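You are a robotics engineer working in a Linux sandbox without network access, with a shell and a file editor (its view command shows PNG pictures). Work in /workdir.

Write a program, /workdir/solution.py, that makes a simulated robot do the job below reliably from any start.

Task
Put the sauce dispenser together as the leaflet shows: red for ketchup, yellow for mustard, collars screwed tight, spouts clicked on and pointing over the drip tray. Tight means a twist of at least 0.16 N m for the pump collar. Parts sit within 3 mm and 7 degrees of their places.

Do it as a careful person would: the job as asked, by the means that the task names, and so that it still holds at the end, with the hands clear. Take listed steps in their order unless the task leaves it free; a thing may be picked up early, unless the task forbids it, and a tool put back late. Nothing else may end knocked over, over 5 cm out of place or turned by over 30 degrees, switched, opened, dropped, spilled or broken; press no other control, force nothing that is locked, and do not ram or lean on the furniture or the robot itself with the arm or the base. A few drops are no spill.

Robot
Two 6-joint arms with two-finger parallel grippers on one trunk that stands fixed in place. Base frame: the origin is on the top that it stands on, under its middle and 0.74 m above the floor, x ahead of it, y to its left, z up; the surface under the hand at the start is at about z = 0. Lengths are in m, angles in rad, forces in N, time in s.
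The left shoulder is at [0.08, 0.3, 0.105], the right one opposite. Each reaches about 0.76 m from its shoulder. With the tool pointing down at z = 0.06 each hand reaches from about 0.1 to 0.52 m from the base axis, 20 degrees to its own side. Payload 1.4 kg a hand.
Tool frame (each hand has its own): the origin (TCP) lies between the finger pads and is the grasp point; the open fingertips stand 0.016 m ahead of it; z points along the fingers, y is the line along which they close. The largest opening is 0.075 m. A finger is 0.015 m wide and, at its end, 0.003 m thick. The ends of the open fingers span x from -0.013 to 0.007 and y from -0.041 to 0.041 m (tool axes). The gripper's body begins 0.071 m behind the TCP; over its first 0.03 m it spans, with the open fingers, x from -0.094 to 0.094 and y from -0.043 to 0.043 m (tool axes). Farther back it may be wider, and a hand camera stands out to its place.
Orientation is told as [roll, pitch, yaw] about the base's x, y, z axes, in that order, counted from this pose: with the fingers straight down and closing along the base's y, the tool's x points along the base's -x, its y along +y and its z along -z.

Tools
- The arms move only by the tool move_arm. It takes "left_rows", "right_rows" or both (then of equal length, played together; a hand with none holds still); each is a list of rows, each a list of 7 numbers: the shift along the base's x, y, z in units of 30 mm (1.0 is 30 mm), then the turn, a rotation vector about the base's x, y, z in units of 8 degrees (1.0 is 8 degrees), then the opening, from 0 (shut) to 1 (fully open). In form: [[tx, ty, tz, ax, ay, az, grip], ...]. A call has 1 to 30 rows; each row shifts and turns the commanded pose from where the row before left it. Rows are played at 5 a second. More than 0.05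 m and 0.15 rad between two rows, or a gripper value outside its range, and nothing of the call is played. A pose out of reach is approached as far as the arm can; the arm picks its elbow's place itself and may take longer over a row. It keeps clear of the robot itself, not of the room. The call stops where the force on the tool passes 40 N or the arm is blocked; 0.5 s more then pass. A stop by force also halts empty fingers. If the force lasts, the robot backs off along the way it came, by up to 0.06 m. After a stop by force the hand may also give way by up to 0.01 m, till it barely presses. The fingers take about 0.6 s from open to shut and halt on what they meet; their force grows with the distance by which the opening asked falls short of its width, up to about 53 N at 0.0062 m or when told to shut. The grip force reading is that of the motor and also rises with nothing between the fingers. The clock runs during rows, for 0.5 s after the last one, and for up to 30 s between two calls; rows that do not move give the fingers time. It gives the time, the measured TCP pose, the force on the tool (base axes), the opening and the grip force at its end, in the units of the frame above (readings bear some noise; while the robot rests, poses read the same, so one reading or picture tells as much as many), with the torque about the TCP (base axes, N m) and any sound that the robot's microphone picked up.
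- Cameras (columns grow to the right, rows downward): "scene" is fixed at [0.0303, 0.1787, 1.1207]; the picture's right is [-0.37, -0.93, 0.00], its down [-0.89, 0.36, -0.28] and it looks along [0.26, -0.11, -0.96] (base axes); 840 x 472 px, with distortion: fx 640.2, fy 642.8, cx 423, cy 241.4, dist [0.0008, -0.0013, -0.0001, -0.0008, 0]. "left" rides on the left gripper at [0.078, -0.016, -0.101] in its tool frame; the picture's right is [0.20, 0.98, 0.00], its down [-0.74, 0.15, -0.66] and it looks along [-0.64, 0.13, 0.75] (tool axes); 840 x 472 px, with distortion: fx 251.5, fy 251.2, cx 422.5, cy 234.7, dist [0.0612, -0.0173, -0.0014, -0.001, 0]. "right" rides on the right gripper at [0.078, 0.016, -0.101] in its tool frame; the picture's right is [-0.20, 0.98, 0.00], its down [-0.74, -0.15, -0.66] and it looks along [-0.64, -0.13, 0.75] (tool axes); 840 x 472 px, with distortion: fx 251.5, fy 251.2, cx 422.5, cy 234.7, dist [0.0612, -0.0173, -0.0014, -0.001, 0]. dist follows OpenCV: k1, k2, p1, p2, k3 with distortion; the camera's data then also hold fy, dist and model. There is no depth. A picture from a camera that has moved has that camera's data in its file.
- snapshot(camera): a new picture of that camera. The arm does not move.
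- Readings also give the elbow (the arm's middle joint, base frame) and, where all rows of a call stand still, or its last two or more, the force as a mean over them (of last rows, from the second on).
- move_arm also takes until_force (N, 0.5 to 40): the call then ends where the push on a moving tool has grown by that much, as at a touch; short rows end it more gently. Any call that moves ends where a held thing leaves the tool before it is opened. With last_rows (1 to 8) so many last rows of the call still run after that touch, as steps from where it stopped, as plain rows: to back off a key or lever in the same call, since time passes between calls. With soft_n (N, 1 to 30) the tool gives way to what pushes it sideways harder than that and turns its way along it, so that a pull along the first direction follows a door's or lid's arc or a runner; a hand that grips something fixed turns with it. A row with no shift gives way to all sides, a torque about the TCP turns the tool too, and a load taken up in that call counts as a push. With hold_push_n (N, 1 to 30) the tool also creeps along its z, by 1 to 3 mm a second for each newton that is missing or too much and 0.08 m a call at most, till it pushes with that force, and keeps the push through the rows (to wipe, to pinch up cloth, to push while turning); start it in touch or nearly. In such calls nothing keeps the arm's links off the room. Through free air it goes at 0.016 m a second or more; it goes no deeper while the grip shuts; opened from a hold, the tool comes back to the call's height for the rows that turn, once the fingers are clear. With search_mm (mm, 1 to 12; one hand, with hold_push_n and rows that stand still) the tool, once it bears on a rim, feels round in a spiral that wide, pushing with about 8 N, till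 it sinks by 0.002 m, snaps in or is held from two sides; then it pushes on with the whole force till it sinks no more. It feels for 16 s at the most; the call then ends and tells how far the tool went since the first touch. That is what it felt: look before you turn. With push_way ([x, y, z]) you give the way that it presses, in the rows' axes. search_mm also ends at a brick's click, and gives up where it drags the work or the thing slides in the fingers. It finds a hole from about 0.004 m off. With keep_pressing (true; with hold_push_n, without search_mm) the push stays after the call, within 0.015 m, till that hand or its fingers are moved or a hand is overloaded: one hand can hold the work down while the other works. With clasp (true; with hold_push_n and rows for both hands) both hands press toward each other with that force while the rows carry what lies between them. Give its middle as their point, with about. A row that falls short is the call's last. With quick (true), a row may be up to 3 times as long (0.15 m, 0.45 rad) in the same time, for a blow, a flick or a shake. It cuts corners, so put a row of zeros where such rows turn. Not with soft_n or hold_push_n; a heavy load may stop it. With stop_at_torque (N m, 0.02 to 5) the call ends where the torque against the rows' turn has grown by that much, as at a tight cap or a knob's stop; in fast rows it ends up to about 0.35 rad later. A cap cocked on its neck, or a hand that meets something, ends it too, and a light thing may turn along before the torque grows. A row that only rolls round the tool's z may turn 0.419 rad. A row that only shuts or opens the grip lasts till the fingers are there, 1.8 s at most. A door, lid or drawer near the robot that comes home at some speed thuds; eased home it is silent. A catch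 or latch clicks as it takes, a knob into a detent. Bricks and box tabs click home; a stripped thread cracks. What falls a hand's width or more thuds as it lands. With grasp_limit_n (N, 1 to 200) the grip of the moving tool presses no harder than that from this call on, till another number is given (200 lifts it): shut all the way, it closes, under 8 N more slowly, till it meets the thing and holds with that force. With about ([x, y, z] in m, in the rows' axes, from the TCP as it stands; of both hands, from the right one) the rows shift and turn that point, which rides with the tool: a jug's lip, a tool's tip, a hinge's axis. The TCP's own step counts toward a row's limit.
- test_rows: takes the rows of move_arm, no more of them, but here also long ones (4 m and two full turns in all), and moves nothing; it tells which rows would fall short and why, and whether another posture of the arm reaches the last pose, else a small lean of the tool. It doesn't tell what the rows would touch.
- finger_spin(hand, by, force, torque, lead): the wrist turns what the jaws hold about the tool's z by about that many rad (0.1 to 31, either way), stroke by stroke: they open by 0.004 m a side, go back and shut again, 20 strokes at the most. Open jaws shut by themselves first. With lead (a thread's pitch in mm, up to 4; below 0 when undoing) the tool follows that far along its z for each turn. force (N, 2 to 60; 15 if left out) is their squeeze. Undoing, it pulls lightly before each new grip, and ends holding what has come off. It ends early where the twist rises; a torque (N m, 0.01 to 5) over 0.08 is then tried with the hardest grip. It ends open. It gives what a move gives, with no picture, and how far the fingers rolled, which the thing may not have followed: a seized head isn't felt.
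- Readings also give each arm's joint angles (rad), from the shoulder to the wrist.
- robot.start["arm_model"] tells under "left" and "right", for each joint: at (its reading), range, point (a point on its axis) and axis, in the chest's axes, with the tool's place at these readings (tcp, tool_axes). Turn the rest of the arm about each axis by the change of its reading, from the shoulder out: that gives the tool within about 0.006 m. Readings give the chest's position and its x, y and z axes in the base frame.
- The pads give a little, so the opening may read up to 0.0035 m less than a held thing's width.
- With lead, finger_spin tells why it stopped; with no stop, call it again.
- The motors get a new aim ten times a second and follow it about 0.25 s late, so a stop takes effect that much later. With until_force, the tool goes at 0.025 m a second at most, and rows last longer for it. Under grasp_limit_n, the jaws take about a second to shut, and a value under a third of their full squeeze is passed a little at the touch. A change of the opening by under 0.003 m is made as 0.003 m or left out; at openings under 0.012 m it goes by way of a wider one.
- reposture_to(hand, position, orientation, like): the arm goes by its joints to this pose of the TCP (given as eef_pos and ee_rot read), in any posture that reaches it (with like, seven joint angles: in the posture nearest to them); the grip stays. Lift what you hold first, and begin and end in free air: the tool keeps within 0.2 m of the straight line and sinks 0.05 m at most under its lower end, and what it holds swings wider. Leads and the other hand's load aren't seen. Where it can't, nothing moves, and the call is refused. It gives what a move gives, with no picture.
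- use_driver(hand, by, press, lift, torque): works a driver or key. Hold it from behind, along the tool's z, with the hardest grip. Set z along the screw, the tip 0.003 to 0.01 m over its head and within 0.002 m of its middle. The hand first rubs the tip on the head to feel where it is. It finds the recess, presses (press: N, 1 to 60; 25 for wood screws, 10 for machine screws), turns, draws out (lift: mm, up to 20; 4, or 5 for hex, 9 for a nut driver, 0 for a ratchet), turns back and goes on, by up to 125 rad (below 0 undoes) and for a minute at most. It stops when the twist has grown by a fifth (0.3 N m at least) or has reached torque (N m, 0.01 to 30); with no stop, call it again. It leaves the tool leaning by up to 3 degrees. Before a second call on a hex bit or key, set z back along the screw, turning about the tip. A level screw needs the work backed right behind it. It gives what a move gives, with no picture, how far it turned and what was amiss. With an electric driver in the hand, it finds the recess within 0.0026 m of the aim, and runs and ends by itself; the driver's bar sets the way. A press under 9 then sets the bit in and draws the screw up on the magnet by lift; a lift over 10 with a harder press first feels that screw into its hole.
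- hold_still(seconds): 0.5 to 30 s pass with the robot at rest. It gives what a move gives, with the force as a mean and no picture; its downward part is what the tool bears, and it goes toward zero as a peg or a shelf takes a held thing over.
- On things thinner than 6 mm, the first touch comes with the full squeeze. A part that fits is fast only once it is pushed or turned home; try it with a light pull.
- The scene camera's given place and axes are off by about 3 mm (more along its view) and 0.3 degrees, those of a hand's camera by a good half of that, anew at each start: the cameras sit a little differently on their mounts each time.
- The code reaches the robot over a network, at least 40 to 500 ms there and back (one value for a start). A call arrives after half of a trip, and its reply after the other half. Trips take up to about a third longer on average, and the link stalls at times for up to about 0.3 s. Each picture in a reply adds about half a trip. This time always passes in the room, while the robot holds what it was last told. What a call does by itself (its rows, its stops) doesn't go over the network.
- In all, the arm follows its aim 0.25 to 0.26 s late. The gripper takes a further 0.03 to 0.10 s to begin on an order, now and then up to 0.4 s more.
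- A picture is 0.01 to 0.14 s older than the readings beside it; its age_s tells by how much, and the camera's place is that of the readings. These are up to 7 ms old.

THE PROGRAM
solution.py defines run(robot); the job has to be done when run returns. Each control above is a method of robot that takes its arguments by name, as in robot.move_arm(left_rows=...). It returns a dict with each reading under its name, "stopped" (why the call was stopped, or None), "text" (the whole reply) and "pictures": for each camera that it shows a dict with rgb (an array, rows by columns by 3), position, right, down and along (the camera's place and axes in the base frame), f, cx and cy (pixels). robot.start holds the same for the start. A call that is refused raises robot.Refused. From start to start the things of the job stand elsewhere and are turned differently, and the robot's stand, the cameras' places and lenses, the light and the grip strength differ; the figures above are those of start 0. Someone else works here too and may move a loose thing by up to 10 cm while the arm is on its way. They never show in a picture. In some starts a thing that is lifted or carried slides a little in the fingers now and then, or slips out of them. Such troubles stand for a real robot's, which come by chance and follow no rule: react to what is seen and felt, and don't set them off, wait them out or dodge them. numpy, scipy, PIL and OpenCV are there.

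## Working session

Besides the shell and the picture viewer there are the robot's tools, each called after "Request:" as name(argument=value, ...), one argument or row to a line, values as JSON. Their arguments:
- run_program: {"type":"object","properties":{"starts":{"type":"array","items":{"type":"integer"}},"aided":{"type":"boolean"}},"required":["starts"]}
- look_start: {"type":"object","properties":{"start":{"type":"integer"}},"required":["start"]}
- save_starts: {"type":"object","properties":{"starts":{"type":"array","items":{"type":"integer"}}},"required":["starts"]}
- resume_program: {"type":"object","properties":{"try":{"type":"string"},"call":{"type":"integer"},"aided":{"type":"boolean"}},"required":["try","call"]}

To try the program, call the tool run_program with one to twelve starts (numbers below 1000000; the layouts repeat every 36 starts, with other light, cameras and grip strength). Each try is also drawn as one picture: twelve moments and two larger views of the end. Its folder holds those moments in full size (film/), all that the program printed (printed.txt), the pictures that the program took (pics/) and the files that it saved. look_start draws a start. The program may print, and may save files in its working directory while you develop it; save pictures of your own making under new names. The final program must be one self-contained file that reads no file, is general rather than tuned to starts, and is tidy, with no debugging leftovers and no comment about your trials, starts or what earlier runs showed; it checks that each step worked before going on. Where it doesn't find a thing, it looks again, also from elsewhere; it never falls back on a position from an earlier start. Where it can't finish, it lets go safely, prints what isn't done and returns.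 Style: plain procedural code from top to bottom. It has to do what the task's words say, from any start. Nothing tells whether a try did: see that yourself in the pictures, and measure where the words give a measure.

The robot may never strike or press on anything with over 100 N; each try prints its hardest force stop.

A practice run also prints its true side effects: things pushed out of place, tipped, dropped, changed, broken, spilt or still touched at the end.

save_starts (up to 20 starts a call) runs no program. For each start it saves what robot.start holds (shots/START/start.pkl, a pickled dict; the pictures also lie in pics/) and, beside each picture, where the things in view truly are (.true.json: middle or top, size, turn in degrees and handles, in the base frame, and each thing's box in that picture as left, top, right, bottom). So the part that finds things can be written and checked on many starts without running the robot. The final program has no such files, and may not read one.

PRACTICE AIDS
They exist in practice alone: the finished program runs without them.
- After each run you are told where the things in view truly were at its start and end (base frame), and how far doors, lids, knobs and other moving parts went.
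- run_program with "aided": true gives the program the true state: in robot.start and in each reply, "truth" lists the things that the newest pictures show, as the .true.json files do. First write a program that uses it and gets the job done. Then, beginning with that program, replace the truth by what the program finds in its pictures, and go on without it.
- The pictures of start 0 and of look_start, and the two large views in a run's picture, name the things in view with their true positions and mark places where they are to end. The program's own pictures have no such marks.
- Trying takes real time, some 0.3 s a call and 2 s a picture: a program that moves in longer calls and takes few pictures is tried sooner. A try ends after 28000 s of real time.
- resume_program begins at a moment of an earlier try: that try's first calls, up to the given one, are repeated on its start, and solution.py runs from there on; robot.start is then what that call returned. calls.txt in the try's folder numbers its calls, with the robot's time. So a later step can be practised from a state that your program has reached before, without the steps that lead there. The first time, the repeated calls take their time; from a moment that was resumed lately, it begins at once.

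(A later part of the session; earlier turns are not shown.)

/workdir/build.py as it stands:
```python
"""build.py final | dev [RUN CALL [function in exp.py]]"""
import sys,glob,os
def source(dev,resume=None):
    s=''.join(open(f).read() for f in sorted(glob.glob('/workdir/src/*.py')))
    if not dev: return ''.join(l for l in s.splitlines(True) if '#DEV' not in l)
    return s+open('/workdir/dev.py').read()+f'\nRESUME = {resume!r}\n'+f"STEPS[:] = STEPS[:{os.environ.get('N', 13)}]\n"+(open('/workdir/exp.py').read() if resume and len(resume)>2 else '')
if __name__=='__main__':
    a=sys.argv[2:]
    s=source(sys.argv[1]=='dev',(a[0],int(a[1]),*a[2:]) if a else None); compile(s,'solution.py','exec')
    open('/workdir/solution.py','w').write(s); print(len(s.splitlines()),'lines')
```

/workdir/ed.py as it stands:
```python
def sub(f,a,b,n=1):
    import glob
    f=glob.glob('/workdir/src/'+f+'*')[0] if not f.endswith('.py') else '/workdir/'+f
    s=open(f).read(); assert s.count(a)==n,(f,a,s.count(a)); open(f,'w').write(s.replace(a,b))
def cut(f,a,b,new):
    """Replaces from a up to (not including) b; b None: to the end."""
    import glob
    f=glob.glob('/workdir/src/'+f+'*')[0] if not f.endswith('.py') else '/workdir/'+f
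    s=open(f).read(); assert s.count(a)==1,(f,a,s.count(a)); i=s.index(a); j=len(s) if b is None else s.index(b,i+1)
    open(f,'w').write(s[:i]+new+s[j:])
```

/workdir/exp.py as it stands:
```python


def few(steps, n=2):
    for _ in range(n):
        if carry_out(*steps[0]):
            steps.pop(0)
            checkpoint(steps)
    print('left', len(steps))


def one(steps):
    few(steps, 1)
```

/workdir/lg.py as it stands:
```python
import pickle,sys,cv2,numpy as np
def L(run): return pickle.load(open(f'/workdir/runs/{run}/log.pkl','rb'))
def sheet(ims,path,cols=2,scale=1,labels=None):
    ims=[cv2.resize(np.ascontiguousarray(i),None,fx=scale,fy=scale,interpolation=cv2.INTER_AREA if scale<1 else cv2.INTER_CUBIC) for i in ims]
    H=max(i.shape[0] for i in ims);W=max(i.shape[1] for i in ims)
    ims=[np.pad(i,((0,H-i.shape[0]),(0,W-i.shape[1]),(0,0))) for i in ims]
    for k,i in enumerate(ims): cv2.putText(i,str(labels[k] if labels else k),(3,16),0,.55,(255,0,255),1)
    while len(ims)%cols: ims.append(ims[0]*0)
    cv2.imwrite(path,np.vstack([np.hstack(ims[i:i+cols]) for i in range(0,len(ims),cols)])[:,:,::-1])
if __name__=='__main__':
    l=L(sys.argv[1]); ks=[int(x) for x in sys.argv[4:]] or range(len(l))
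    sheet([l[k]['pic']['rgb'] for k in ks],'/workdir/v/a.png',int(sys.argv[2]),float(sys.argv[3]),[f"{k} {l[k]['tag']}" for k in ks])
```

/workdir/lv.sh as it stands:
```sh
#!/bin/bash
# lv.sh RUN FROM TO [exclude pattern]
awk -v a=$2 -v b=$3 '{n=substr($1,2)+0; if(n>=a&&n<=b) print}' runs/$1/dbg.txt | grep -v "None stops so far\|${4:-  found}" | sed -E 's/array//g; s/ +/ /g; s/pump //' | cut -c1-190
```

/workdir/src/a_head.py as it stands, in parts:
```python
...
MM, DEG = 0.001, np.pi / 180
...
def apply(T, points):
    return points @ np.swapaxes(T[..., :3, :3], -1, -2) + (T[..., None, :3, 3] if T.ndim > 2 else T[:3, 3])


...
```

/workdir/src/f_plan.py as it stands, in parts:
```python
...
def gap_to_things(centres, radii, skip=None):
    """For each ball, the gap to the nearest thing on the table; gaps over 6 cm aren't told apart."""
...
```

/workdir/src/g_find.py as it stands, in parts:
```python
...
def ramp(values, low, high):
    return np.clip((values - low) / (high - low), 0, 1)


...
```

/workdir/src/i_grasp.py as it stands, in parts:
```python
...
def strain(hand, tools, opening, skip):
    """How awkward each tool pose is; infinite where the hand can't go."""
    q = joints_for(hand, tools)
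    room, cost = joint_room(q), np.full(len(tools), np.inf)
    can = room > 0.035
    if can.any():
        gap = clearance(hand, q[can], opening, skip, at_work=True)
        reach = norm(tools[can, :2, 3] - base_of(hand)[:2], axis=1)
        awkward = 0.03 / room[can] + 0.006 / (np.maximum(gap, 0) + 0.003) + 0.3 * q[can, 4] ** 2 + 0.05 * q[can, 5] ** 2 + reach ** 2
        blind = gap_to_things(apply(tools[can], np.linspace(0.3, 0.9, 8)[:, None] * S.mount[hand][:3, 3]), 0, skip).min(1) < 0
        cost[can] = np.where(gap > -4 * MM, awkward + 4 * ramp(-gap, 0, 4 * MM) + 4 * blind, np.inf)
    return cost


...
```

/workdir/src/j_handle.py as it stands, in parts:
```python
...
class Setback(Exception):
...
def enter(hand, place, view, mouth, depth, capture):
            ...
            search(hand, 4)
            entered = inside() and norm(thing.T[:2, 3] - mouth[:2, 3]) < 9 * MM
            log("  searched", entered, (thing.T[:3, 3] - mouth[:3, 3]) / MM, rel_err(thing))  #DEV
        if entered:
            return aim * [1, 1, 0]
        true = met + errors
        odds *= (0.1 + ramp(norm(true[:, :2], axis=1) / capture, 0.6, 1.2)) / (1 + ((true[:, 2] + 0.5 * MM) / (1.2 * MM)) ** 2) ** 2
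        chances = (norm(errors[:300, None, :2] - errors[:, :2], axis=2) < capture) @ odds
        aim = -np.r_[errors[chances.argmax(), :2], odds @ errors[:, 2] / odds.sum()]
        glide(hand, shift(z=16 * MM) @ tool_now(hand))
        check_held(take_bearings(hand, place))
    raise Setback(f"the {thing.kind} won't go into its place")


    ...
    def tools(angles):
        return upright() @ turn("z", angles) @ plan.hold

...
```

```bash
cd /workdir && cat > e.py <<'EOF'
from ed import *
sub('i_', """        blind = gap_to_things(apply(tools[can], np.linspace""", """        awkward += 2 * ramp(-q[can, 2], -0.68, -0.5)  # a nearly stretched arm can't be placed finely
        blind = gap_to_things(apply(tools[can], np.linspace""")
sub('j_', """        aim = -np.r_[errors[chances.argmax(), :2], odds @ errors[:, 2] / odds.sum()]
""", """        aim = -np.r_[errors[chances.argmax(), :2].clip(-6 * MM, 6 * MM), np.clip(odds @ errors[:, 2] / odds.sum(), -3 * MM, 3 * MM)]
""")
EOF
python3 e.py && grep -n "def ramp" -A3 src/*.py && python3 build.py dev && cp -r src old/src_041
```

```text
src/g_find.py:16:def ramp(values, low, high):
src/g_find.py-17-    return np.clip((values - low) / (high - low), 0, 1)
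src/g_find.py-18-
src/g_find.py-19-
2680 lines
```

Request:
run_program(
  starts=[65,66,67,68,69,97,79,100,59],
  aided=true,
)

```text
start 65: the program ran to its end; ended at 1429 s after 898 calls; force stops 0; side effects: none; picture: runs/041_start65/film.png
truly, at the start (base frame, m): sauce dispenser middle [0.22, 0.071, 0.052], turned 10.0 degrees; drip tray middle [0.515, 0.195, 0.011], turned 71.0 degrees; pump barrel middle [0.397, 0.132, 0.049], turned -179.0 degrees; valve ball middle [0.353, -0.373, 0.01], turned 107.0 degrees; pump spring middle [0.424, 0.272, 0.02], turned 14.0 degrees; pump plunger middle [0.241, -0.07, 0.04], turned 119.0 degrees; pump barrel middle [0.554, -0.132, 0.049], turned 110.0 degrees; valve ball middle [0.341, -0.213, 0.01], turned 131.0 degrees; pump spring middle [0.495, 0.041, 0.02], turned 20.0 degrees; pump plunger middle [0.322, 0.229, 0.04], turned -23.0 degrees; pump collar middle [0.34, 0.407, 0.02], turned -58.0 degrees; pump spout middle [0.421, 0.419, 0.015], turned 170.0 degrees; pump collar middle [0.246, -0.191, 0.02], turned -75.0 degrees; pump spout middle [0.407, -0.001, 0.015], turned -164.0 degrees; ball rest middle [0.48, -0.26, 0.007], turned -90.0 degrees; leaflet middle [0.713, -0.029, 0.133], turned -86.0 degrees
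truly, at the end (base frame, m): sauce dispenser middle [0.221, 0.071, 0.052], turned 10.0 degrees; drip tray middle [0.232, 0.02, 0.015], turned -170.0 degrees; pump plunger middle [0.156, 0.091, 0.135], turned 135.0 degrees; pump plunger middle [0.274, 0.112, 0.135], turned -42.0 degrees; pump collar middle [0.156, 0.091, 0.112], turned -137.0 degrees; pump spout middle [0.162, 0.057, 0.178], turned 9.0 degrees; pump collar middle [0.274, 0.113, 0.112], turned -47.0 degrees; pump spout middle [0.28, 0.077, 0.178], turned 10.0 degrees
Setback: the spring is no longer where it was
Setback: the spout doesn't sit in the fingers as it should
The dispenser is put together.

start 66: the program ran to its end; ended at 1639 s after 881 calls; force stops 0; side effects: none; picture: runs/041_start66/film.png
truly, at the start (base frame, m): sauce dispenser middle [0.192, -0.048, 0.052], turned -84.0 degrees; drip tray middle [0.536, 0.099, 0.011], turned 89.0 degrees; pump barrel middle [0.498, 0.385, 0.049], turned -139.0 degrees; valve ball middle [0.42, -0.078, 0.01], turned 114.0 degrees; pump spring middle [0.531, 0.302, 0.02], turned -57.0 degrees; pump plunger middle [0.456, -0.415, 0.04], turned -63.0 degrees; pump barrel middle [0.445, 0.049, 0.049], turned 3.0 degrees; valve ball middle [0.534, -0.136, 0.01], turned 155.0 degrees; pump spring middle [0.432, -0.154, 0.02], turned 118.0 degrees; pump plunger middle [0.213, 0.129, 0.04], turned -107.0 degrees; pump collar middle [0.332, 0.398, 0.02], turned 119.0 degrees; pump spout middle [0.404, 0.221, 0.015], turned -77.0 degrees; pump collar middle [0.359, -0.245, 0.02], turned -23.0 degrees; pump spout middle [0.347, 0.045, 0.015], turned 146.0 degrees; ball rest middle [0.48, -0.26, 0.007], turned -90.0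 degrees; leaflet middle [0.725, 0.045, 0.133], turned -90.0 degrees
truly, at the end (base frame, m): sauce dispenser middle [0.192, -0.048, 0.052], turned -84.0 degrees; drip tray middle [0.14, -0.055, 0.015], turned 96.0 degrees; pump plunger middle [0.218, 0.015, 0.135], turned 29.0 degrees; pump collar middle [0.218, 0.015, 0.112], turned 28.0 degrees; pump spout middle [0.183, 0.011, 0.178], turned -83.0 degrees; pump collar middle [0.23, -0.104, 0.112], turned 18.0 degrees; pump spout middle [0.194, -0.108, 0.178], turned -84.0 degrees
The dispenser is put together.

start 67: the program ran to its end; ended at 1372 s after 871 calls; force stops 0; side effects: none; picture: runs/041_start67/film.png
truly, at the start (base frame, m): sauce dispenser middle [0.232, 0.162, 0.052], turned -179.0 degrees; drip tray middle [0.441, 0.279, 0.011], turned 73.0 degrees; pump barrel middle [0.511, 0.484, 0.049], turned 63.0 degrees; valve ball middle [0.407, -0.09, 0.01], turned 89.0 degrees; pump spring middle [0.433, 0.122, 0.02], turned 156.0 degrees; pump plunger middle [0.25, 0.003, 0.04], turned 6.0 degrees; pump barrel middle [0.327, -0.033, 0.049], turned 59.0 degrees; valve ball middle [0.539, 0.091, 0.01], turned 118.0 degrees; pump spring middle [0.446, 0.061, 0.02], turned -146.0 degrees; pump plunger middle [0.269, 0.29, 0.04], turned 6.0 degrees; pump collar middle [0.295, 0.56, 0.02], turned -11.0 degrees; pump spout middle [0.29, 0.388, 0.015], turned 17.0 degrees; pump collar middle [0.462, -0.312, 0.02], turned 109.0 degrees; pump spout middle [0.265, -0.247, 0.015], turned 150.0 degrees; ball rest middle [0.48, -0.16, 0.007], turned -90.0 degrees; leaflet middle [0.712, 0.053, 0.133], turned -91.0 degrees
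truly, at the end (base frame, m): sauce dispenser middle [0.232, 0.163, 0.052], turned -179.0 degrees; drip tray middle [0.231, 0.212, 0.015], turned 1.0 degrees; pump plunger middle [0.293, 0.132, 0.135], turned 4.0 degrees; pump plunger middle [0.173, 0.13, 0.135], turned -63.0 degrees; pump collar middle [0.293, 0.132, 0.112], turned -85.0 degrees; pump spout middle [0.292, 0.167, 0.178], turned -179.0 degrees; pump collar middle [0.173, 0.13, 0.112], turned 179.0 degrees; pump spout middle [0.172, 0.165, 0.178], turned -179.0 degrees
The dispenser is put together.

start 68: the program ran to its end; ended at 1875 s after 1173 calls; force stops 0; side effects: none; picture: runs/041_start68/film.png
truly, at the start (base frame, m): sauce dispenser middle [0.2, 0.045, 0.052], turned 13.0 degrees; drip tray middle [0.502, 0.451, 0.011], turned -32.0 degrees; pump barrel middle [0.49, 0.24, 0.049], turned -101.0 degrees; valve ball middle [0.469, -0.054, 0.01], turned -156.0 degrees; pump spring middle [0.466, 0.345, 0.02], turned -61.0 degrees; pump plunger middle [0.269, -0.103, 0.04], turned -44.0 degrees; pump barrel middle [0.397, -0.024, 0.049], turned -135.0 degrees; valve ball middle [0.547, -0.329, 0.01], turned 135.0 degrees; pump spring middle [0.342, -0.107, 0.02], turned -134.0 degrees; pump plunger middle [0.423, 0.173, 0.04], turned -125.0 degrees; pump collar middle [0.365, 0.242, 0.02], turned -82.0 degrees; pump spout middle [0.492, 0.063, 0.015], turned 41.0 degrees; pump collar middle [0.357, -0.221, 0.02], turned 119.0 degrees; pump spout middle [0.553, -0.135, 0.015], turned 171.0 degrees; ball rest middle [0.48, -0.26, 0.007], turned -90.0 degrees; leaflet middle [0.704, 0.086, 0.133], turned -93.0 degrees
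truly, at the end (base frame, m): sauce dispenser middle [0.2, 0.045, 0.052], turned 13.0 degrees; drip tray middle [0.213, -0.003, 0.015], turned 13.0 degrees; pump plunger middle [0.135, 0.062, 0.135], turned -9.0 degrees; pump plunger middle [0.252, 0.089, 0.135], turned -140.0 degrees; pump collar middle [0.252, 0.089, 0.112], turned -140.0 degrees; pump spout middle [0.143, 0.028, 0.178], turned 13.0 degrees; pump collar middle [0.135, 0.063, 0.112], turned 170.0 degrees; pump spout middle [0.26, 0.055, 0.178], turned 13.0 degrees
Setback: the collar is no longer where it was
Setback: the collar won't go into its place
The dispenser is put together.

start 69: the program ran to its end; ended at 1676 s after 1092 calls; force stops 0; side effects: none; picture: runs/041_start69/film.png
truly, at the start (base frame, m): sauce dispenser middle [0.232, 0.063, 0.052], turned -45.0 degrees; drip tray middle [0.271, 0.208, 0.011], turned 136.0 degrees; pump barrel middle [0.112, -0.075, 0.049], turned -149.0 degrees; valve ball middle [0.56, 0.016, 0.01], turned -69.0 degrees; pump spring middle [0.426, 0.124, 0.02], turned 42.0 degrees; pump plunger middle [0.395, -0.109, 0.04], turned -12.0 degrees; pump barrel middle [0.323, -0.124, 0.049], turned 44.0 degrees; valve ball middle [0.595, -0.169, 0.01], turned -177.0 degrees; pump spring middle [0.402, -0.002, 0.02], turned -94.0 degrees; pump plunger middle [0.1, 0.02, 0.04], turned -173.0 degrees; pump collar middle [0.158, 0.369, 0.02], turned -172.0 degrees; pump spout middle [-0.072, 0.082, 0.015], turned 98.0 degrees; pump collar middle [0.445, -0.185, 0.02], turned 76.0 degrees; pump spout middle [0.475, 0.074, 0.015], turned 159.0 degrees; leaflet middle [0.473, 0.317, 0.133], turned -44.0 degrees; ball rest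 middle [0.523, -0.057, 0.007], turned -45.0 degrees
truly, at the end (base frame, m): sauce dispenser middle [0.232, 0.063, 0.052], turned -45.0 degrees; drip tray middle [0.194, 0.027, 0.015], turned 134.0 degrees; pump collar middle [0.297, 0.043, 0.112], turned -165.0 degrees; pump spout middle [0.187, 0.103, 0.178], turned -45.0 degrees; pump collar middle [0.212, 0.127, 0.112], turned 134.0 degrees; pump spout middle [0.272, 0.018, 0.178], turned -45.0 degrees; leaflet middle [0.473, 0.317, 0.133], turned -44.0 degrees; utensil crock middle [0.078, 0.757, 0.085], turned -49.0 degrees
Setback: the hand can't get to the spout
Setback: the spout slipped out of the fingers
The dispenser is put together.

start 97: the program ran to its end; ended at 2545 s after 1645 calls; force stops 0; side effects: none; picture: runs/041_start97/film.png
truly, at the start (base frame, m): sauce dispenser middle [0.416, 0.121, 0.052], turned -135.0 degrees; drip tray middle [0.784, 0.19, 0.011], turned 162.0 degrees; pump barrel middle [0.604, 0.207, 0.049], turned -75.0 degrees; valve ball middle [0.247, -0.09, 0.01], turned -141.0 degrees; pump spring middle [0.395, 0.295, 0.02], turned 122.0 degrees; pump plunger middle [0.332, -0.07, 0.04], turned -131.0 degrees; pump barrel middle [0.184, -0.03, 0.049], turned -99.0 degrees; valve ball middle [0.379, -0.24, 0.01], turned 52.0 degrees; pump spring middle [0.174, -0.146, 0.02], turned -86.0 degrees; pump plunger middle [0.426, 0.434, 0.04], turned 14.0 degrees; pump collar middle [0.615, 0.411, 0.02], turned -2.0 degrees; pump spout middle [0.561, 0.033, 0.015], turned -129.0 degrees; pump collar middle [0.307, -0.276, 0.02], turned 23.0 degrees; pump spout middle [0.502, -0.011, 0.015], turned 54.0 degrees; ball rest middle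 [0.297, -0.17, 0.007], turned -135.0 degrees; leaflet middle [0.666, -0.126, 0.133], turned -134.0 degrees
truly, at the end (base frame, m): sauce dispenser middle [0.416, 0.121, 0.052], turned -135.0 degrees; drip tray middle [0.38, 0.159, 0.015], turned -135.0 degrees; pump plunger middle [0.481, 0.142, 0.135], turned -102.0 degrees; pump spring middle [0.444, -0.047, 0.013], turned 35.0 degrees; pump plunger middle [0.397, 0.056, 0.095], turned -44.0 degrees; pump collar middle [0.481, 0.141, 0.112], turned -41.0 degrees; pump spout middle [0.456, 0.167, 0.178], turned -135.0 degrees; pump collar middle [0.396, 0.056, 0.112], turned 92.0 degrees; pump spout middle [0.134, 0.056, 0.015], turned -48.0 degrees; yellow mustard refill middle [0.233, -0.587, 0.13], turned -130.0 degrees; ball rest middle [0.297, -0.17, 0.007], turned -135.0 degrees
Setback: the spout doesn't click on
Setback: the spout doesn't click on
Setback: the spout doesn't click on
Setback: the spout doesn't click on
Setback: the spout doesn't click on
Setback: the spout doesn't click on
Setback: the spout doesn't click on
Setback: the spout doesn't click on
Not done: spout (yellow)

start 79: the program ran to its end; ended at 2339 s after 1563 calls; force stops 0; side effects: none; picture: runs/041_start79/film.png
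truly, at the start (base frame, m): sauce dispenser middle [0.333, 0.298, 0.052], turned 9.0 degrees; drip tray middle [0.779, 0.31, 0.011], turned -37.0 degrees; pump barrel middle [0.614, 0.352, 0.049], turned -150.0 degrees; valve ball middle [0.272, -0.183, 0.01], turned -46.0 degrees; pump spring middle [0.46, 0.172, 0.02], turned -87.0 degrees; pump plunger middle [0.554, 0.076, 0.04], turned -136.0 degrees; pump barrel middle [0.232, -0.246, 0.049], turned -28.0 degrees; valve ball middle [0.438, -0.054, 0.01], turned -57.0 degrees; pump spring middle [0.267, 0.066, 0.02], turned -13.0 degrees; pump plunger middle [0.559, 0.191, 0.04], turned 92.0 degrees; pump collar middle [0.631, 0.502, 0.02], turned 103.0 degrees; pump spout middle [0.437, 0.512, 0.015], turned -148.0 degrees; pump collar middle [0.469, 0.017, 0.02], turned 129.0 degrees; pump spout middle [0.149, -0.038, 0.015], turned -39.0 degrees; ball rest middle [0.297, -0.099, 0.007], turned -135.0 degrees; yellow mustard refill middle [0.233, -0.516, 0.13], turned -130.0 degrees
truly, at the end (base frame, m): sauce dispenser middle [0.333, 0.298, 0.052], turned 9.0 degrees; drip tray middle [0.342, 0.248, 0.015], turned -170.0 degrees; pump plunger middle [0.269, 0.321, 0.135], turned -77.0 degrees; pump plunger middle [0.387, 0.338, 0.135], turned 108.0 degrees; pump collar middle [0.387, 0.339, 0.112], turned 106.0 degrees; pump spout middle [0.348, 0.09, 0.015], turned 161.0 degrees; pump collar middle [0.268, 0.32, 0.112], turned -169.0 degrees; pump spout middle [0.149, -0.038, 0.015], turned -39.0 degrees; yellow mustard refill middle [0.233, -0.516, 0.13], turned -130.0 degrees; ball rest middle [0.297, -0.099, 0.007], turned -135.0 degrees
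Setback: the tray won't go into its recess
Setback: the hand can't get to the barrel
Setback: the spout slipped out of the fingers
Setback: the spout has been moved
Setback: the spout has been moved
Setback: the spout won't go into its place
Setback: the spout won't go into its place
Setback: the spout has been moved
Setback: the spout has been moved
Setback: the spout has been moved
Not done: spout (red), spout (yellow)

start 100: the program ran to its end; ended at 1625 s after 1105 calls; force stops 0; side effects: none; picture: runs/041_start100/film.png
truly, at the start (base frame, m): sauce dispenser middle [0.433, -0.003, 0.052], turned -156.0 degrees; drip tray middle [0.361, 0.354, 0.011], turned -7.0 degrees; pump barrel middle [0.527, 0.468, 0.049], turned 154.0 degrees; valve ball middle [0.235, -0.02, 0.01], turned 62.0 degrees; pump spring middle [0.37, 0.153, 0.02], turned -135.0 degrees; pump plunger middle [0.42, -0.364, 0.04], turned -81.0 degrees; pump barrel middle [0.568, -0.274, 0.049], turned 178.0 degrees; valve ball middle [0.343, -0.283, 0.01], turned -96.0 degrees; pump spring middle [0.397, -0.2, 0.02], turned 158.0 degrees; pump plunger middle [0.515, 0.25, 0.04], turned -156.0 degrees; pump collar middle [0.54, 0.385, 0.02], turned -75.0 degrees; pump spout middle [0.116, 0.134, 0.015], turned 114.0 degrees; pump collar middle [0.299, -0.206, 0.02], turned 132.0 degrees; pump spout middle [0.25, 0.066, 0.015], turned -175.0 degrees; ball rest middle [0.48, -0.26, 0.007], turned -90.0 degrees; leaflet middle [0.721, 0.007, 0.133], turned -90.0 degrees
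truly, at the end (base frame, m): sauce dispenser middle [0.433, -0.003, 0.052], turned -156.0 degrees; drip tray middle [0.414, 0.046, 0.015], turned 24.0 degrees; pump plunger middle [0.5, -0.008, 0.135], turned -32.0 degrees; pump plunger middle [0.391, -0.056, 0.135], turned 160.0 degrees; pump collar middle [0.391, -0.056, 0.112], turned -143.0 degrees; pump spout middle [0.486, 0.024, 0.178], turned -156.0 degrees; pump collar middle [0.501, -0.008, 0.112], turned -169.0 degrees; pump spout middle [0.378, -0.023, 0.178], turned -158.0 degrees
Setback: the collar is no longer where it was
The dispenser is put together.

start 59: the program ran to its end; ended at 1359 s after 942 calls; force stops 0; side effects: none; picture: runs/041_start59/film.png
truly, at the start (base frame, m): sauce dispenser middle [0.278, -0.028, 0.052], turned 169.0 degrees; drip tray middle [0.532, 0.303, 0.011], turned -105.0 degrees; pump barrel middle [0.488, -0.039, 0.049], turned 77.0 degrees; valve ball middle [0.576, -0.289, 0.01], turned -35.0 degrees; pump spring middle [0.121, 0.174, 0.02], turned -154.0 degrees; pump plunger middle [0.377, -0.327, 0.04], turned 56.0 degrees; pump barrel middle [0.25, -0.183, 0.049], turned 18.0 degrees; valve ball middle [0.48, -0.431, 0.01], turned 176.0 degrees; pump spring middle [0.57, -0.382, 0.02], turned 3.0 degrees; pump plunger middle [0.545, -0.132, 0.04], turned 55.0 degrees; pump collar middle [0.413, 0.35, 0.02], turned -1.0 degrees; pump spout middle [0.406, 0.25, 0.015], turned 154.0 degrees; pump collar middle [0.357, -0.41, 0.02], turned 15.0 degrees; pump spout middle [0.196, -0.263, 0.015], turned -109.0 degrees; ball rest middle [0.48, -0.36, 0.007], turned -90.0 degrees; leaflet middle [0.7, -0.033, 0.133], turned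 -91.0 degrees
truly, at the end (base frame, m): sauce dispenser middle [0.278, -0.027, 0.052], turned 169.0 degrees; drip tray middle [0.289, 0.023, 0.015], turned 169.0 degrees; pump plunger middle [0.332, -0.069, 0.135], turned 100.0 degrees; pump plunger middle [0.213, -0.047, 0.135], turned 88.0 degrees; pump collar middle [0.213, -0.047, 0.112], turned -59.0 degrees; pump spout middle [0.339, -0.035, 0.178], turned 169.0 degrees; pump collar middle [0.331, -0.069, 0.112], turned 70.0 degrees; pump spout middle [0.22, -0.013, 0.178], turned 170.0 degrees; ball rest middle [0.48, -0.36, 0.007], turned -90.0 degrees
The dispenser is put together.
```

```bash
cd /workdir && cat f.sh; cat st.sh; grep -n "PICK\|DONE\|SETBACK" runs/041_start97/dbg.txt | cut -c1-150 | head -60
```

```text
#!/bin/bash
./lv.sh $1 $2 $3 "  miss\|refit\|slid?\|  found${4:+\|$4}" | sed -E 's/bear ([0-9.]+) \[[^]]*\]/b\1/; s/held ([0-9.]+) ([0-9.]+) \[[^]]*\]/h\1 \2/; s/np.int64//' | cut -c1-150
#!/bin/bash
# st.sh RUNPREFIX : one line per start
for d in runs/$1_*; do
  echo "$(basename $d) $(tail -n1 $d/dbg.txt | cut -c1-40) done $(grep -c DONE $d/dbg.txt) | $(grep 'SETBACK\|Error' $d/dbg.txt | sed -E 's/^\[([0-9]+) [0-9]+s\] SETBACK (the )?/\1 /' | cut -c1-42 | head -${2:-8} | tr '\n' ';')"
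done
46:[68 140s] PICK tray left 7.84 tilt 48 48 at [0.787 0.188] to [0.24 0.16 0.  ] 
52:[101 210s] PICK tray left 1.83 tilt 0 0 at [0.233 0.158] to [0.382 0.157 0.005] 
79:[154 290s] DONE tray front
80:[155 290s] PICK barrel left 1.28 tilt 27 27 at [ 0.186 -0.03 ] to [0.483 0.141 0.031] 
90:[188 340s] DONE barrel red
91:[189 340s] PICK barrel left 1.62 tilt 33 33 at [0.607 0.205] to [0.398 0.056 0.031] 
104:[224 388s] DONE barrel yellow
105:[225 388s] PICK ball left 1.53 tilt 12 24 at [ 0.249 -0.09 ] to [0.483 0.141 0.133] 
114:[252 427s] DONE ball red
115:[253 427s] PICK ball right 1.56 tilt 18 30 at [ 0.381 -0.241] to [0.398 0.056 0.133] 
123:[285 473s] DONE ball yellow
124:[286 473s] PICK spring left 1.31 tilt 24 24 at [0.397 0.294] to [0.483 0.141 0.108] 
134:[330 529s] DONE spring red
135:[331 529s] PICK spring left 1.41 tilt 24 24 at [ 0.176 -0.148] to [0.398 0.056 0.108] 
177:[532 785s] DONE spring yellow
178:[533 785s] PICK plunger left 1.37 tilt 27 27 at [ 0.334 -0.071] to [0.483 0.141 0.097] 
188:[564 826s] DONE plunger red
189:[565 826s] PICK plunger left 1.18 tilt 24 24 at [0.429 0.434] to [0.398 0.056 0.097] 
200:[592 864s] DONE plunger yellow
201:[593 864s] PICK collar left 1.64 tilt 30 30 at [0.619 0.41 ] to [0.483 0.141 0.102] 
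254:[778 1199s] DONE collar red
255:[779 1199s] PICK collar right 1.56 tilt 36 36 at [ 0.308 -0.277] to [0.398 0.056 0.102] 
322:[955 1554s] DONE collar yellow
323:[956 1554s] PICK spout left 5.39 tilt 42 42 at [0.591 0.009] to [0.483 0.141 0.164] 
341:[998 1610s] DONE spout red
342:[999 1610s] PICK spout right 5.95 tilt 33 33 at [0.476 0.009] to [ 0.28 -0.04  0.  ] 
350:[1048 1687s] PICK spout left 1.77 tilt 24 24 at [ 0.279 -0.042] to [0.398 0.056 0.164] 
370:[1083 1737s] SETBACK the spout doesn't click on
375:[1114 1786s] PICK spout left 1.38 tilt 24 24 at [0.239 0.085] to [0.398 0.056 0.164] 
393:[1162 1849s] SETBACK the spout doesn't click on
399:[1196 1902s] PICK spout left 1.57 tilt 39 39 at [0.203 0.007] to [0.398 0.056 0.164] 
418:[1232 1954s] SETBACK the spout doesn't click on
422:[1264 2004s] PICK spout left 1.86 tilt 42 42 at [ 0.164 -0.083] to [0.398 0.056 0.164] 
441:[1305 2055s] SETBACK the spout doesn't click on
445:[1339 2108s] PICK spout left 1.84 tilt 30 30 at [0.203 0.002] to [0.398 0.056 0.164] 
464:[1388 2174s] SETBACK the spout doesn't click on
467:[1420 2223s] PICK spout left 2.65 tilt 24 24 at [0.276 0.241] to [0.398 0.056 0.164] 
486:[1458 2274s] SETBACK the spout doesn't click on
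490:[1492 2327s] PICK spout left 2.83 tilt 51 51 at [0.163 0.087] to [0.398 0.056 0.164] 
512:[1537 2390s] SETBACK the spout doesn't click on
516:[1570 2443s] PICK spout right 2.24 tilt 45 45 at [ 0.282 -0.036] to [0.398 0.056 0.164] 
536:[1631 2518s] SETBACK the spout doesn't click on
```

```bash
cd /workdir && grep -n "PICK\|DONE\|SETBACK" runs/041_start79/dbg.txt | cut -c1-150 | head -70
```

```text
43:[65 132s] PICK barrel left 9.71 tilt 36 36 at [0.612 0.353] to [0.36 0.12 0.  ] 
50:[94 191s] PICK tray left 13.07 tilt 54 54 at [0.774 0.31 ] to [0.339 0.248 0.005] 
111:[232 387s] SETBACK the tray won't go into its recess
114:[266 439s] PICK tray left 2.95 tilt 12 12 at [0.52 0.53] to [0.339 0.248 0.005] 
139:[325 523s] DONE tray front
140:[326 523s] PICK barrel left 1.06 tilt 21 21 at [0.357 0.123] to [0.267 0.321 0.031] 
150:[359 570s] DONE barrel red
151:[360 570s] PICK barrel left 2.12 tilt 42 42 at [ 0.231 -0.247] to [0.385 0.34  0.031] 
155:[370 585s] SETBACK the hand can't get to the barrel
156:[371 585s] PICK barrel left 2.8 tilt 54 54 at [ 0.227 -0.254] to [0.385 0.34  0.031] 
167:[418 645s] DONE barrel yellow
168:[419 645s] PICK ball left 1.55 tilt 21 21 at [ 0.271 -0.183] to [0.267 0.321 0.133] 
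176:[446 687s] DONE ball red
177:[447 687s] PICK ball left 1.9 tilt 48 21 at [ 0.437 -0.053] to [0.385 0.34  0.132] 
186:[474 725s] DONE ball yellow
187:[475 725s] PICK spring left 1.03 tilt 18 18 at [0.265 0.066] to [0.267 0.321 0.108] 
197:[503 762s] DONE spring red
198:[504 762s] PICK spring left 1.22 tilt 18 18 at [0.459 0.173] to [0.385 0.34  0.108] 
213:[565 826s] DONE spring yellow
214:[566 826s] PICK plunger left 1.5 tilt 36 36 at [0.552 0.077] to [0.267 0.321 0.097] 
224:[598 869s] DONE plunger red
225:[599 869s] PICK plunger left 1.26 tilt 27 27 at [0.557 0.192] to [0.385 0.34  0.097] 
235:[628 907s] DONE plunger yellow
236:[629 907s] PICK collar left 1.52 tilt 36 36 at [0.467 0.018] to [0.267 0.321 0.102] 
283:[785 1195s] DONE collar red
284:[786 1195s] PICK collar left 1.9 tilt 42 42 at [0.629 0.502] to [0.385 0.34  0.102] 
327:[952 1490s] DONE collar yellow
328:[953 1490s] PICK spout left 3.71 tilt 9 9 at [0.454 0.483] to [0.2  0.08 0.  ] 
335:[966 1533s] SETBACK the spout slipped out of the fingers
337:[988 1560s] PICK spout left 3.62 tilt 3 3 at [0.398 0.166] to [0.28 0.12 0.  ] 
347:[1019 1624s] PICK spout left 1.55 tilt 30 30 at [0.278 0.12 ] to [0.267 0.321 0.164] 
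352:[1027 1642s] SETBACK the spout has been moved
354:[1048 1670s] PICK spout left 2.98 tilt 51 51 at [0.281 0.115] to [0.267 0.321 0.164] 
359:[1057 1691s] SETBACK the spout has been moved
361:[1078 1720s] PICK spout left 3.55 tilt 30 30 at [0.28  0.116] to [0.267 0.321 0.164] 
440:[1262 1924s] SETBACK the spout won't go into its place
446:[1295 1973s] PICK spout left 4.54 tilt 30 30 at [0.284 0.039] to [0.267 0.321 0.164] 
527:[1468 2166s] SETBACK the spout won't go into its place
531:[1499 2210s] PICK spout left 4.12 tilt 51 51 at [0.358 0.119] to [0.267 0.321 0.164] 
534:[1503 2226s] SETBACK the spout has been moved
536:[1523 2252s] PICK spout left 4.76 tilt 30 30 at [0.358 0.119] to [0.267 0.321 0.164] 
541:[1531 2273s] SETBACK the spout has been moved
543:[1552 2301s] PICK spout left 6.12 tilt 51 51 at [0.358 0.119] to [0.267 0.321 0.164] 
548:[1560 2332s] SETBACK the spout has been moved
```

```bash
cd /workdir && sed -n 135,178p runs/041_start97/dbg.txt | cut -c1-210
```

```text
[331 529s] PICK spring left 1.41 tilt 24 24 at [ 0.176 -0.148] to [0.398 0.056 0.108] 
[336 539s]   loose spring 0.47 0.61 [-0.079 -5.455  0.   ] err [ 1.9 -7.5  0. ]
[340 544s]   loose spring 0.45 0.59 [-1.812 -0.95   0.   ] err [ 0.1 -8.4  0. ]
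[341 545s]   miss [-0.211 -0.529 -1.37 ]
[344 549s]   lifted 24.6 held 0.56 0.83 [-0.43   0.139  0.389 -0.019  0.265  0.002] err [ 0.8 -7.8  0.5]
[346 554s]     slid? 0.48 0.61 [ 0.081  0.128  0.691  0.047 -0.011 -0.   ]
[346 554s]   high bear 0.71 [ 0.062 -0.589  0.489 -0.349 -0.349  0.24 ] held 0.48 0.61 [ 0.073  0.095  0.692  0.047 -0.011 -0.   ] rel (array([ 4.8, -2.7, -2.9]), 1) aim [0. 0. 0.]
[363 570s]   lined 3 10 1.0 bear 0.70 [-1.033 -1.596  0.573 -0.332 -0.382  0.022] held 0.48 0.61 [ 0.073  0.095  0.692  0.047 -0.011 -0.   ] rel (array([ 4.1, -2.9, -3.4]), 1)
[372 580s]   sunk False [169.2, 167.4, 164.8, 163.2, 162.0, 162.0, 161.7, 161.4] [ 0.186 -0.737 -3.387] [ 0.637 -0.145 -3.387]
[374 582s]   high bear 0.70 [-1.137 -1.802  0.34  -0.341 -0.335  0.078] held 0.65 0.56 [-0.385  0.307  0.058  0.048  0.066  0.001] rel (array([ 4.3, -3. , -3.3]), 1) aim [ 2.391 -1.29  -2.479]
[393 599s]   lined 5 11 1.4 bear 0.69 [-0.895 -1.597  0.518 -0.333 -0.325  0.071] held 0.65 0.56 [-0.385  0.307  0.058  0.048  0.066  0.001] rel (array([ 4.3, -2.8, -3.5]), 1)
[399 606s]   sunk False [167.2, 165.4, 162.2, 162.3, 162.1] [ 2.419 -1.225 -3.367] [ 2.947 -0.983 -3.367]
[401 607s]   high bear 0.69 [-0.796 -1.752  0.314 -0.301 -0.384  0.162] held 0.66 0.60 [-0.275  0.226  0.191  0.048  0.039  0.001] rel (array([ 4.7, -2.8, -3. ]), 1) aim [ 1.516 -1.223 -2.72 ]
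[413 618s]   lined 3 6 0.4 bear 0.70 [-0.782 -1.65   0.352 -0.342 -0.324  0.129] held 0.66 0.60 [-0.275  0.226  0.191  0.048  0.039  0.001] rel (array([ 4.2, -2.9, -3. ]), 1)
[418 623s]   sunk False [165.9, 162.3, 162.2, 162.0] [ 1.294 -1.165 -3.145] [ 1.677 -1.105 -3.145]
[420 625s]   high bear 0.70 [-1.075 -1.542  0.203 -0.308 -0.299  0.071] held 0.69 0.53 [-0.389  0.322  0.121  0.059  0.061  0.001] rel (array([ 4.8, -3.4, -3.2]), 0) aim [ 2.274 -2.119 -2.716]
[430 634s]   lined 2 6 1.0 bear 0.68 [-1.135 -1.785  0.56  -0.345 -0.333  0.03 ] held 0.69 0.53 [-0.389  0.322  0.121  0.059  0.061  0.001] rel (array([ 4.8, -3.4, -3.1]), 1)
[435 639s]   sunk False [168.0, 162.2, 162.0, 161.8] [ 2.182 -1.814 -3.519] [ 2.453 -1.723 -3.519]
[437 641s]   high bear 0.69 [-0.832 -1.736 -0.022 -0.283 -0.336  0.142] held 0.59 0.50 [-0.407  0.357  0.086  0.071  0.058  0.001] rel (array([ 4.1, -2.6, -2.6]), 0) aim [ 1.421  0.125 -2.804]
[446 649s]   lined 2 5 1.0 bear 0.69 [-0.785 -1.688  0.563 -0.328 -0.338  0.114] held 0.59 0.50 [-0.407  0.357  0.086  0.071  0.058  0.001] rel (array([ 4.1, -3.4, -3.4]), 1)
[453 657s]   sunk False [165.4, 163.3, 162.1, 162.1, 161.8, 161.5] [ 0.835  0.058 -3.352] [ 1.612  0.537 -3.352]
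[454 657s]   NOTE move_arm None the left tool went since the first touch: [0.0011, -0.0016, -0.0004]
[454 674s]   searched False [ 5.297 -2.714 -4.446] (array([ 6.4, -5.8, -9.5]), 1)
[457 677s]   high bear 0.70 [-0.718 -2.174  0.073 -0.246 -0.323  0.33 ] held 0.50 0.48 [ 0.395 -0.248 -4.63   0.059 -0.118  0.009] rel (array([ 6.2, -4.2, -3. ]), 4) aim [ 4.142 -1.584 -2.831]
[467 686s]   lined 2 6 0.4 bear 0.67 [-0.581 -1.099  0.507 -0.345 -0.349  0.23 ] held 0.50 0.48 [ 0.395 -0.248 -4.63   0.059 -0.118  0.009] rel (array([ 6.4, -4.6, -3.5]), 9)
[472 692s]   sunk False [167.2, 162.1, 161.4, 161.0] [ 3.464 -2.315 -4.338] [ 4.057 -1.706 -4.338]
[473 692s]   NOTE move_arm None the left tool went since the first touch: [0.001, -0.0011, -0.0008]
[473 710s]   searched False [ 7.591 -5.522 -5.811] (array([  8.6,  -7.7, -11.9]), 9)
[476 712s]     slid? 0.37 0.48 [-0.215  0.361  0.065  0.088  0.001  0.009]
[476 712s]   high bear 0.73 [-0.669 -0.686  0.12  -0.431 -0.236  0.076] held 0.37 0.48 [-0.215  0.299  0.069  0.088  0.001  0.009] rel (array([ 7.8, -6.7, -4.1]), 14) aim [ 2.679 -3.252 -2.992]
[491 725s]   lined 4 8 0.8 bear 0.72 [-0.699 -1.01   0.545 -0.446 -0.279 -0.045] held 0.37 0.48 [-0.215  0.299  0.069  0.088  0.001  0.009] rel (array([ 7.4, -6.3, -5.1]), 19)
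[499 734s]   sunk False [166.4, 166.2, 160.4, 160.5, 160.1, 159.9, 159.5] [ 3.439 -3.894 -5.103] [ 3.087 -3.477 -5.103]
[500 734s]   NOTE move_arm None the left tool went since the first touch: [-0.004, 0.0025, 0.0011]
[500 752s]   searched False [ 4.228 -5.217 -5.437] (array([  6.2,  -6.4, -12.7]), 19)
[503 754s]     slid? 0.3 0.4 [-0.524  0.531 -1.449  0.089  0.075  0.007]
[503 754s]     slid? 0.4 0.5 [ 0.522  0.329 -8.666  0.223 -0.227  0.05 ]
[503 754s]   high bear 0.74 [-0.366 -0.981  0.14  -0.303 -0.354  0.389] held 0.30 0.40 [-0.473  0.469 -1.432  0.089  0.075  0.007] rel (array([  9. ,  -6.2, -14.1]), 16) aim [ 2.017 -1.958 -3.   ]
[521 772s]   lined 3 12 1.0 bear 0.74 [-1.09  -1.71   0.094 -0.31  -0.445  0.061] held 0.30 0.40 [-0.473  0.469 -1.432  0.089  0.075  0.007] rel (array([  7.8,  -5.5, -15.7]), 26)
[527 779s]   sunk True [177.0, 171.5, 169.5, 168.3, 163.3] [  1.713  -2.055 -12.09 ] [  2.714  -1.952 -12.09 ]
[529 781s]   lowered [ 1.06  -0.17   2.891] [-0.4, 0.1, 0.5]
[530 781s]   NOTE move_arm None heard: thud
[532 785s]   mouth 0.85 bear 0.77 [-0.348 -0.496  0.399 -0.299 -0.445  0.219]
[532 785s] DONE spring yellow
[533 785s] PICK plunger left 1.37 tilt 27 27 at [ 0.334 -0.071] to [0.483 0.141 0.097] 
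```

```bash
cd /workdir && sed -n 328,375p runs/041_start79/dbg.txt | cut -c1-230; cat show.py
```

```text
[953 1490s] PICK spout left 3.71 tilt 9 9 at [0.454 0.483] to [0.2  0.08 0.  ] 
[956 1513s]   loose spout 0.7 0.74 [-1.434  0.023  0.   ] err [-2.3 -0.3  0.  -0.5]
[960 1518s]   loose spout 0.7 0.74 [ 0.821 -0.997  0.   ] err [-1.5 -1.3  0.  -0.5]
[962 1520s]   miss [ 0.017 -0.706 -0.412]
[965 1524s]     slid? 0.69 0.74 [ 0.207  0.148 -0.091  0.077 -0.136  0.12 ]
[965 1524s]   lifted 32.6 held 0.28 0.69 [-0.396  0.858  0.033  0.422  0.772 -0.408] err [-1.8 -0.2  0.9  0.3]
[966 1524s]   NOTE move_arm stopped in row 27 (left hand): the held thing left the tool; the commanded pose is now the measured one stopped in row 27 (left hand): the held thing left the tool; the commanded pose is now the measure
[966 1533s] SETBACK the spout slipped out of the fingers
[988 1560s]   found spout red [1.26 1.26 1.26 1.26] [0.398 0.166] err [  -2.5    0.9    0.  -173.3]
[988 1560s] PICK spout left 3.62 tilt 3 3 at [0.398 0.166] to [0.28 0.12 0.  ] 
[992 1586s]     refit spout [0.22 0.58 0.62 0.57 0.62 0.6  0.65 0.58 0.58]
[992 1586s]   loose spout 0.36 0.65 [-5.685 -3.46   0.   ] err [ -4.7  -5.4  -0.  179.2]
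[998 1592s]   loose spout 0.51 0.58 [ 0.164 -0.308  0.   ] err [  -6.8   -3.8   -0.  -175.9]
[1000 1595s]   miss [ 0.387  0.275 -0.7  ]
[1003 1598s]     refit spout [0.48 0.41 0.44 0.47 0.48 0.32 0.39]
[1003 1598s]     refit spout [0.47 0.46 0.43 0.48 0.43 0.45 0.47]
[1003 1598s]   lifted 32.9 held 0.32 0.48 [ 0.992 -0.179 -0.31  -0.452  0.072  0.071] err [  -7.4   -3.3   -0.3 -175.9]
[1006 1608s]     refit spout [0.48 0.43 0.48 0.39 0.46]
[1016 1620s]   set down [30.5, 28.1, 27.1, 25.4, 25.1, 24.9] [0.278 0.12  0.003]
[1019 1624s] PICK spout left 1.55 tilt 30 30 at [0.278 0.12 ] to [0.267 0.321 0.164] 
[1022 1637s]     refit spout [0.27 0.45 0.5  0.48 0.47 0.5  0.49 0.46 0.39]
[1022 1637s]   loose spout 0.22 0.5 [ 3.061 -4.769  0.   ] err [   0.9   -5.7    0.  -179.3]
[1027 1642s]     refit spout [0.41 0.43 0.43 0.41 0.4  0.46 0.43 0.38 0.29]
[1027 1642s]   loose spout 0.32 0.46 [-1.945  0.497  0.   ] err [  0.6   3.4   0.  165.7]
[1027 1642s] SETBACK the spout has been moved
[1048 1670s]   found spout red [1.08 1.07 1.07 1.07] [0.281 0.115] err [  0.5  -1.5   0.  173. ]
[1048 1670s] PICK spout left 2.98 tilt 51 51 at [0.281 0.115] to [0.267 0.321 0.164] 
[1052 1685s]     refit spout [0.3  0.28 0.25 0.31 0.26 0.33 0.47 0.29 0.25]
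[1052 1685s]   loose spout 0.38 0.47 [-0.781  2.205  0.   ] err [  0.9   5.2  -0.  165.1]
[1057 1691s]     refit spout [0.44 0.43 0.41 0.42 0.38 0.39 0.42 0.37 0.42]
[1057 1691s]   loose spout 0.31 0.44 [ 0.297 -0.31   0.   ] err [ 10.8  19.2  -0.  135.5]
[1057 1691s] SETBACK the spout has been moved
[1078 1720s]   found spout red [1.09 1.08 1.08 1.08] [0.28  0.116] err [  0.2  -0.5   0.  172.8]
[1078 1720s] PICK spout left 3.55 tilt 30 30 at [0.28  0.116] to [0.267 0.321 0.164] 
[1082 1734s]     refit spout [0.32 0.45 0.31 0.46 0.41 0.47 0.47 0.27 0.27]
[1082 1734s]   loose spout 0.35 0.47 [ 1.751 -1.541  0.   ] err [  3.7   3.9   0.  162.2]
[1086 1739s]     refit spout [0.38 0.4  0.45 0.39 0.35 0.41 0.37 0.45 0.34]
[1086 1739s]   loose spout 0.3 0.45 [-4.19   2.355  0.   ] err [  0.5   8.6   0.  157.9]
[1088 1742s]   miss [-0.838 -0.266 -0.007]
[1091 1745s]     refit spout [0.29 0.33 0.36 0.2  0.29 0.36 0.31 0.32 0.19]
[1091 1745s]     refit spout [0.38 0.38 0.3  0.38 0.27 0.24 0.27]
[1091 1745s]   lifted 32.9 held 0.25 0.36 [ 1.408 -1.619 -1.795  4.013  2.471  0.896] err [  0.2   6.6   0.8 160.8]
[1093 1752s]     refit spout [0.43 0.36 0.42 0.48 0.43 0.33 0.39 0.4  0.4 ]
[1093 1752s]   high bear 0.79 [-0.28   1.976  0.7    0.283 -0.032 -0.099] held 0.40 0.48 [ 1.252  3.324 -0.872  0.333 -0.95  -4.38 ] rel (array([-14. ,   0.4,   4.2]), 175) aim [0. 0. 0.]
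[1096 1755s]     refit spout [0.4  0.45 0.4  0.36 0.37 0.34 0.44 0.43 0.27]
[1099 1758s]     refit spout [0.43 0.25 0.43 0.38 0.45 0.37 0.34 0.51 0.43]
[1101 1760s]     refit spout [0.39 0.43 0.44 0.37 0.46 0.38 0.41 0.4  0.49]
[1107 1766s]     refit spout [0.43 0.36 0.45 0.43 0.34 0.43 0.4  0.42 0.29]
"""show.py RUN [-s scale] [-c cols] [-z x0,y0,x1,y1] [-r] idx...   (no idx: list)"""
import sys,pickle,glob,argparse
import build
from lg import sheet
exec(compile(build.source(True),'sol','exec'))
def logof(run): return pickle.load(open(f'/workdir/runs/{run}/log.pkl','rb'))
import functools,os
@functools.lru_cache(None)
def files_of(run):
    fs=sorted((f for f in glob.glob(f'/workdir/runs/{run}/pics/*.png') if int(os.path.basename(f).split('_')[0])>0),key=lambda f:int(os.path.basename(f).split('_')[0]))
    ns=[p['rgb'] for c in logof(run)['calls'][1:] if isinstance(c[2],dict) for p in (c[2].get('pictures') or {}).values()]
    return dict(zip(ns[::-1],fs[::-1]))
def rgb_of(run,n,cam): return cv2.imread(files_of(run)[n] if n else f'/workdir/runs/{run}/pics/000_{cam}.png')[:,:,::-1].copy()
class RS:
    def __init__(s,start): s.start=start
def restore(run,lg,m):
    begin(RS(lg.get('first') or lg['calls'][0][2]))
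    S.missing=[]; D.truth=m['truth']
    S.things,S.q,S.opening,S.calibration=m['things'],dict(m['q']),m['opening'],m['calibration']
    vars(S).update(m.get('extra',{}))
    S.dispenser=next((t for t in S.things if t.kind=='dispenser'),None)
    rgb=rgb_of(run,m['n'],m['camera'])
    v=SimpleNamespace(camera=m['camera'],T=m['T'],f=m['f'],centre=m['centre'],dist=m['dist'],rgb=rgb,tones=None,n=m['n'],image=cv2.GaussianBlur(rgb.astype(np.float32),(0,0),.6))
    v.q=S.q.get(m['camera']); v.robot=np.unpackbits(m['robot']).reshape(rgb.shape[:2])>0 if 'robot' in m else robot_mask(v)
    return v
def overlay(v,sc=1,robot=True,dots=True,gain=1.0):
    im=cv2.resize(np.clip(v.rgb*gain,0,255).astype(np.uint8),None,fx=sc,fy=sc,interpolation=cv2.INTER_CUBIC)
    if robot:
        cs,_=cv2.findContours(cv2.resize(v.robot.astype(np.uint8),None,fx=sc,fy=sc,interpolation=0),cv2.RETR_LIST,cv2.CHAIN_APPROX_NONE); cv2.drawContours(im,cs,-1,(255,0,255),1)
    for t in S.things if dots else []:
        e=edge_terms(v,t,t.T[:3,3],2)
        if e:
            for u in e.pixels: cv2.circle(im,tuple(np.round((u+.5)*sc-.5).astype(int)),0 if sc<2.5 else 1,(0,255,0) if t.state!='held' else (0,255,255),-1)
    return im
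def crop(run,n,kind,size=520,gain=1.3,dots=True,k=1.1,v=None,t=None):
    if v is None:
        lg=logof(run); m=[m for m in lg['views'] if m['n']==n][-1]; v=restore(run,lg,m)
    if t is None: t=min((t for t in S.things if t.kind==kind),key=lambda t:norm(middle_of(t)-apply(v.T,np.array([0,0,.13]))))
    p=middle_of(t); d=(p-v.T[:3,3])@v.T[:3,2]; u=project(v,p); sc=size/2/(RADIUS[t.kind]/d*v.f[0]*k)
    im=cv2.warpAffine(np.clip(v.rgb*float(gain),0,255).astype(np.uint8),np.array([[sc,0,size/2-sc*u[0]],[0,sc,size/2-sc*u[1]]]),(size,size),flags=cv2.INTER_CUBIC)
    for t in S.things if dots else []:
        e=edge_terms(v,t,t.T[:3,3],2)
        for w in e.pixels if e else []: cv2.circle(im,tuple(np.round((w-u)*sc+size/2).astype(int)),1,(0,255,0),-1)
    return im
if __name__=='__main__':
    ap=argparse.ArgumentParser();ap.add_argument('run');ap.add_argument('idx',nargs='*',type=int);ap.add_argument('-s',type=float,default=1);ap.add_argument('-c',type=int,default=2)
    ap.add_argument('-z');ap.add_argument('-r',action='store_true');ap.add_argument('-p',action='store_true');ap.add_argument('-g',type=float,default=1.0);a=ap.parse_args()
    lg=logof(a.run)
    if not a.idx: print(' '.join(f"{m['n']}:{m['tag']}" for m in lg['views'])); sys.exit()
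    ims=[];labels=[]
    for n in a.idx:
        m=[m for m in lg['views'] if m['n']==n][-1]
        im=overlay(restore(a.run,lg,m),a.s,a.r,not a.p,a.g)
        if a.z: x0,y0,x1,y1=[int(int(x)*a.s) for x in a.z.split(',')]; im=im[y0:y1,x0:x1]
        ims.append(im);labels.append(f"{n} {m['tag']}")
    sheet(ims,'/workdir/v/a.png',a.c,1,labels)
```

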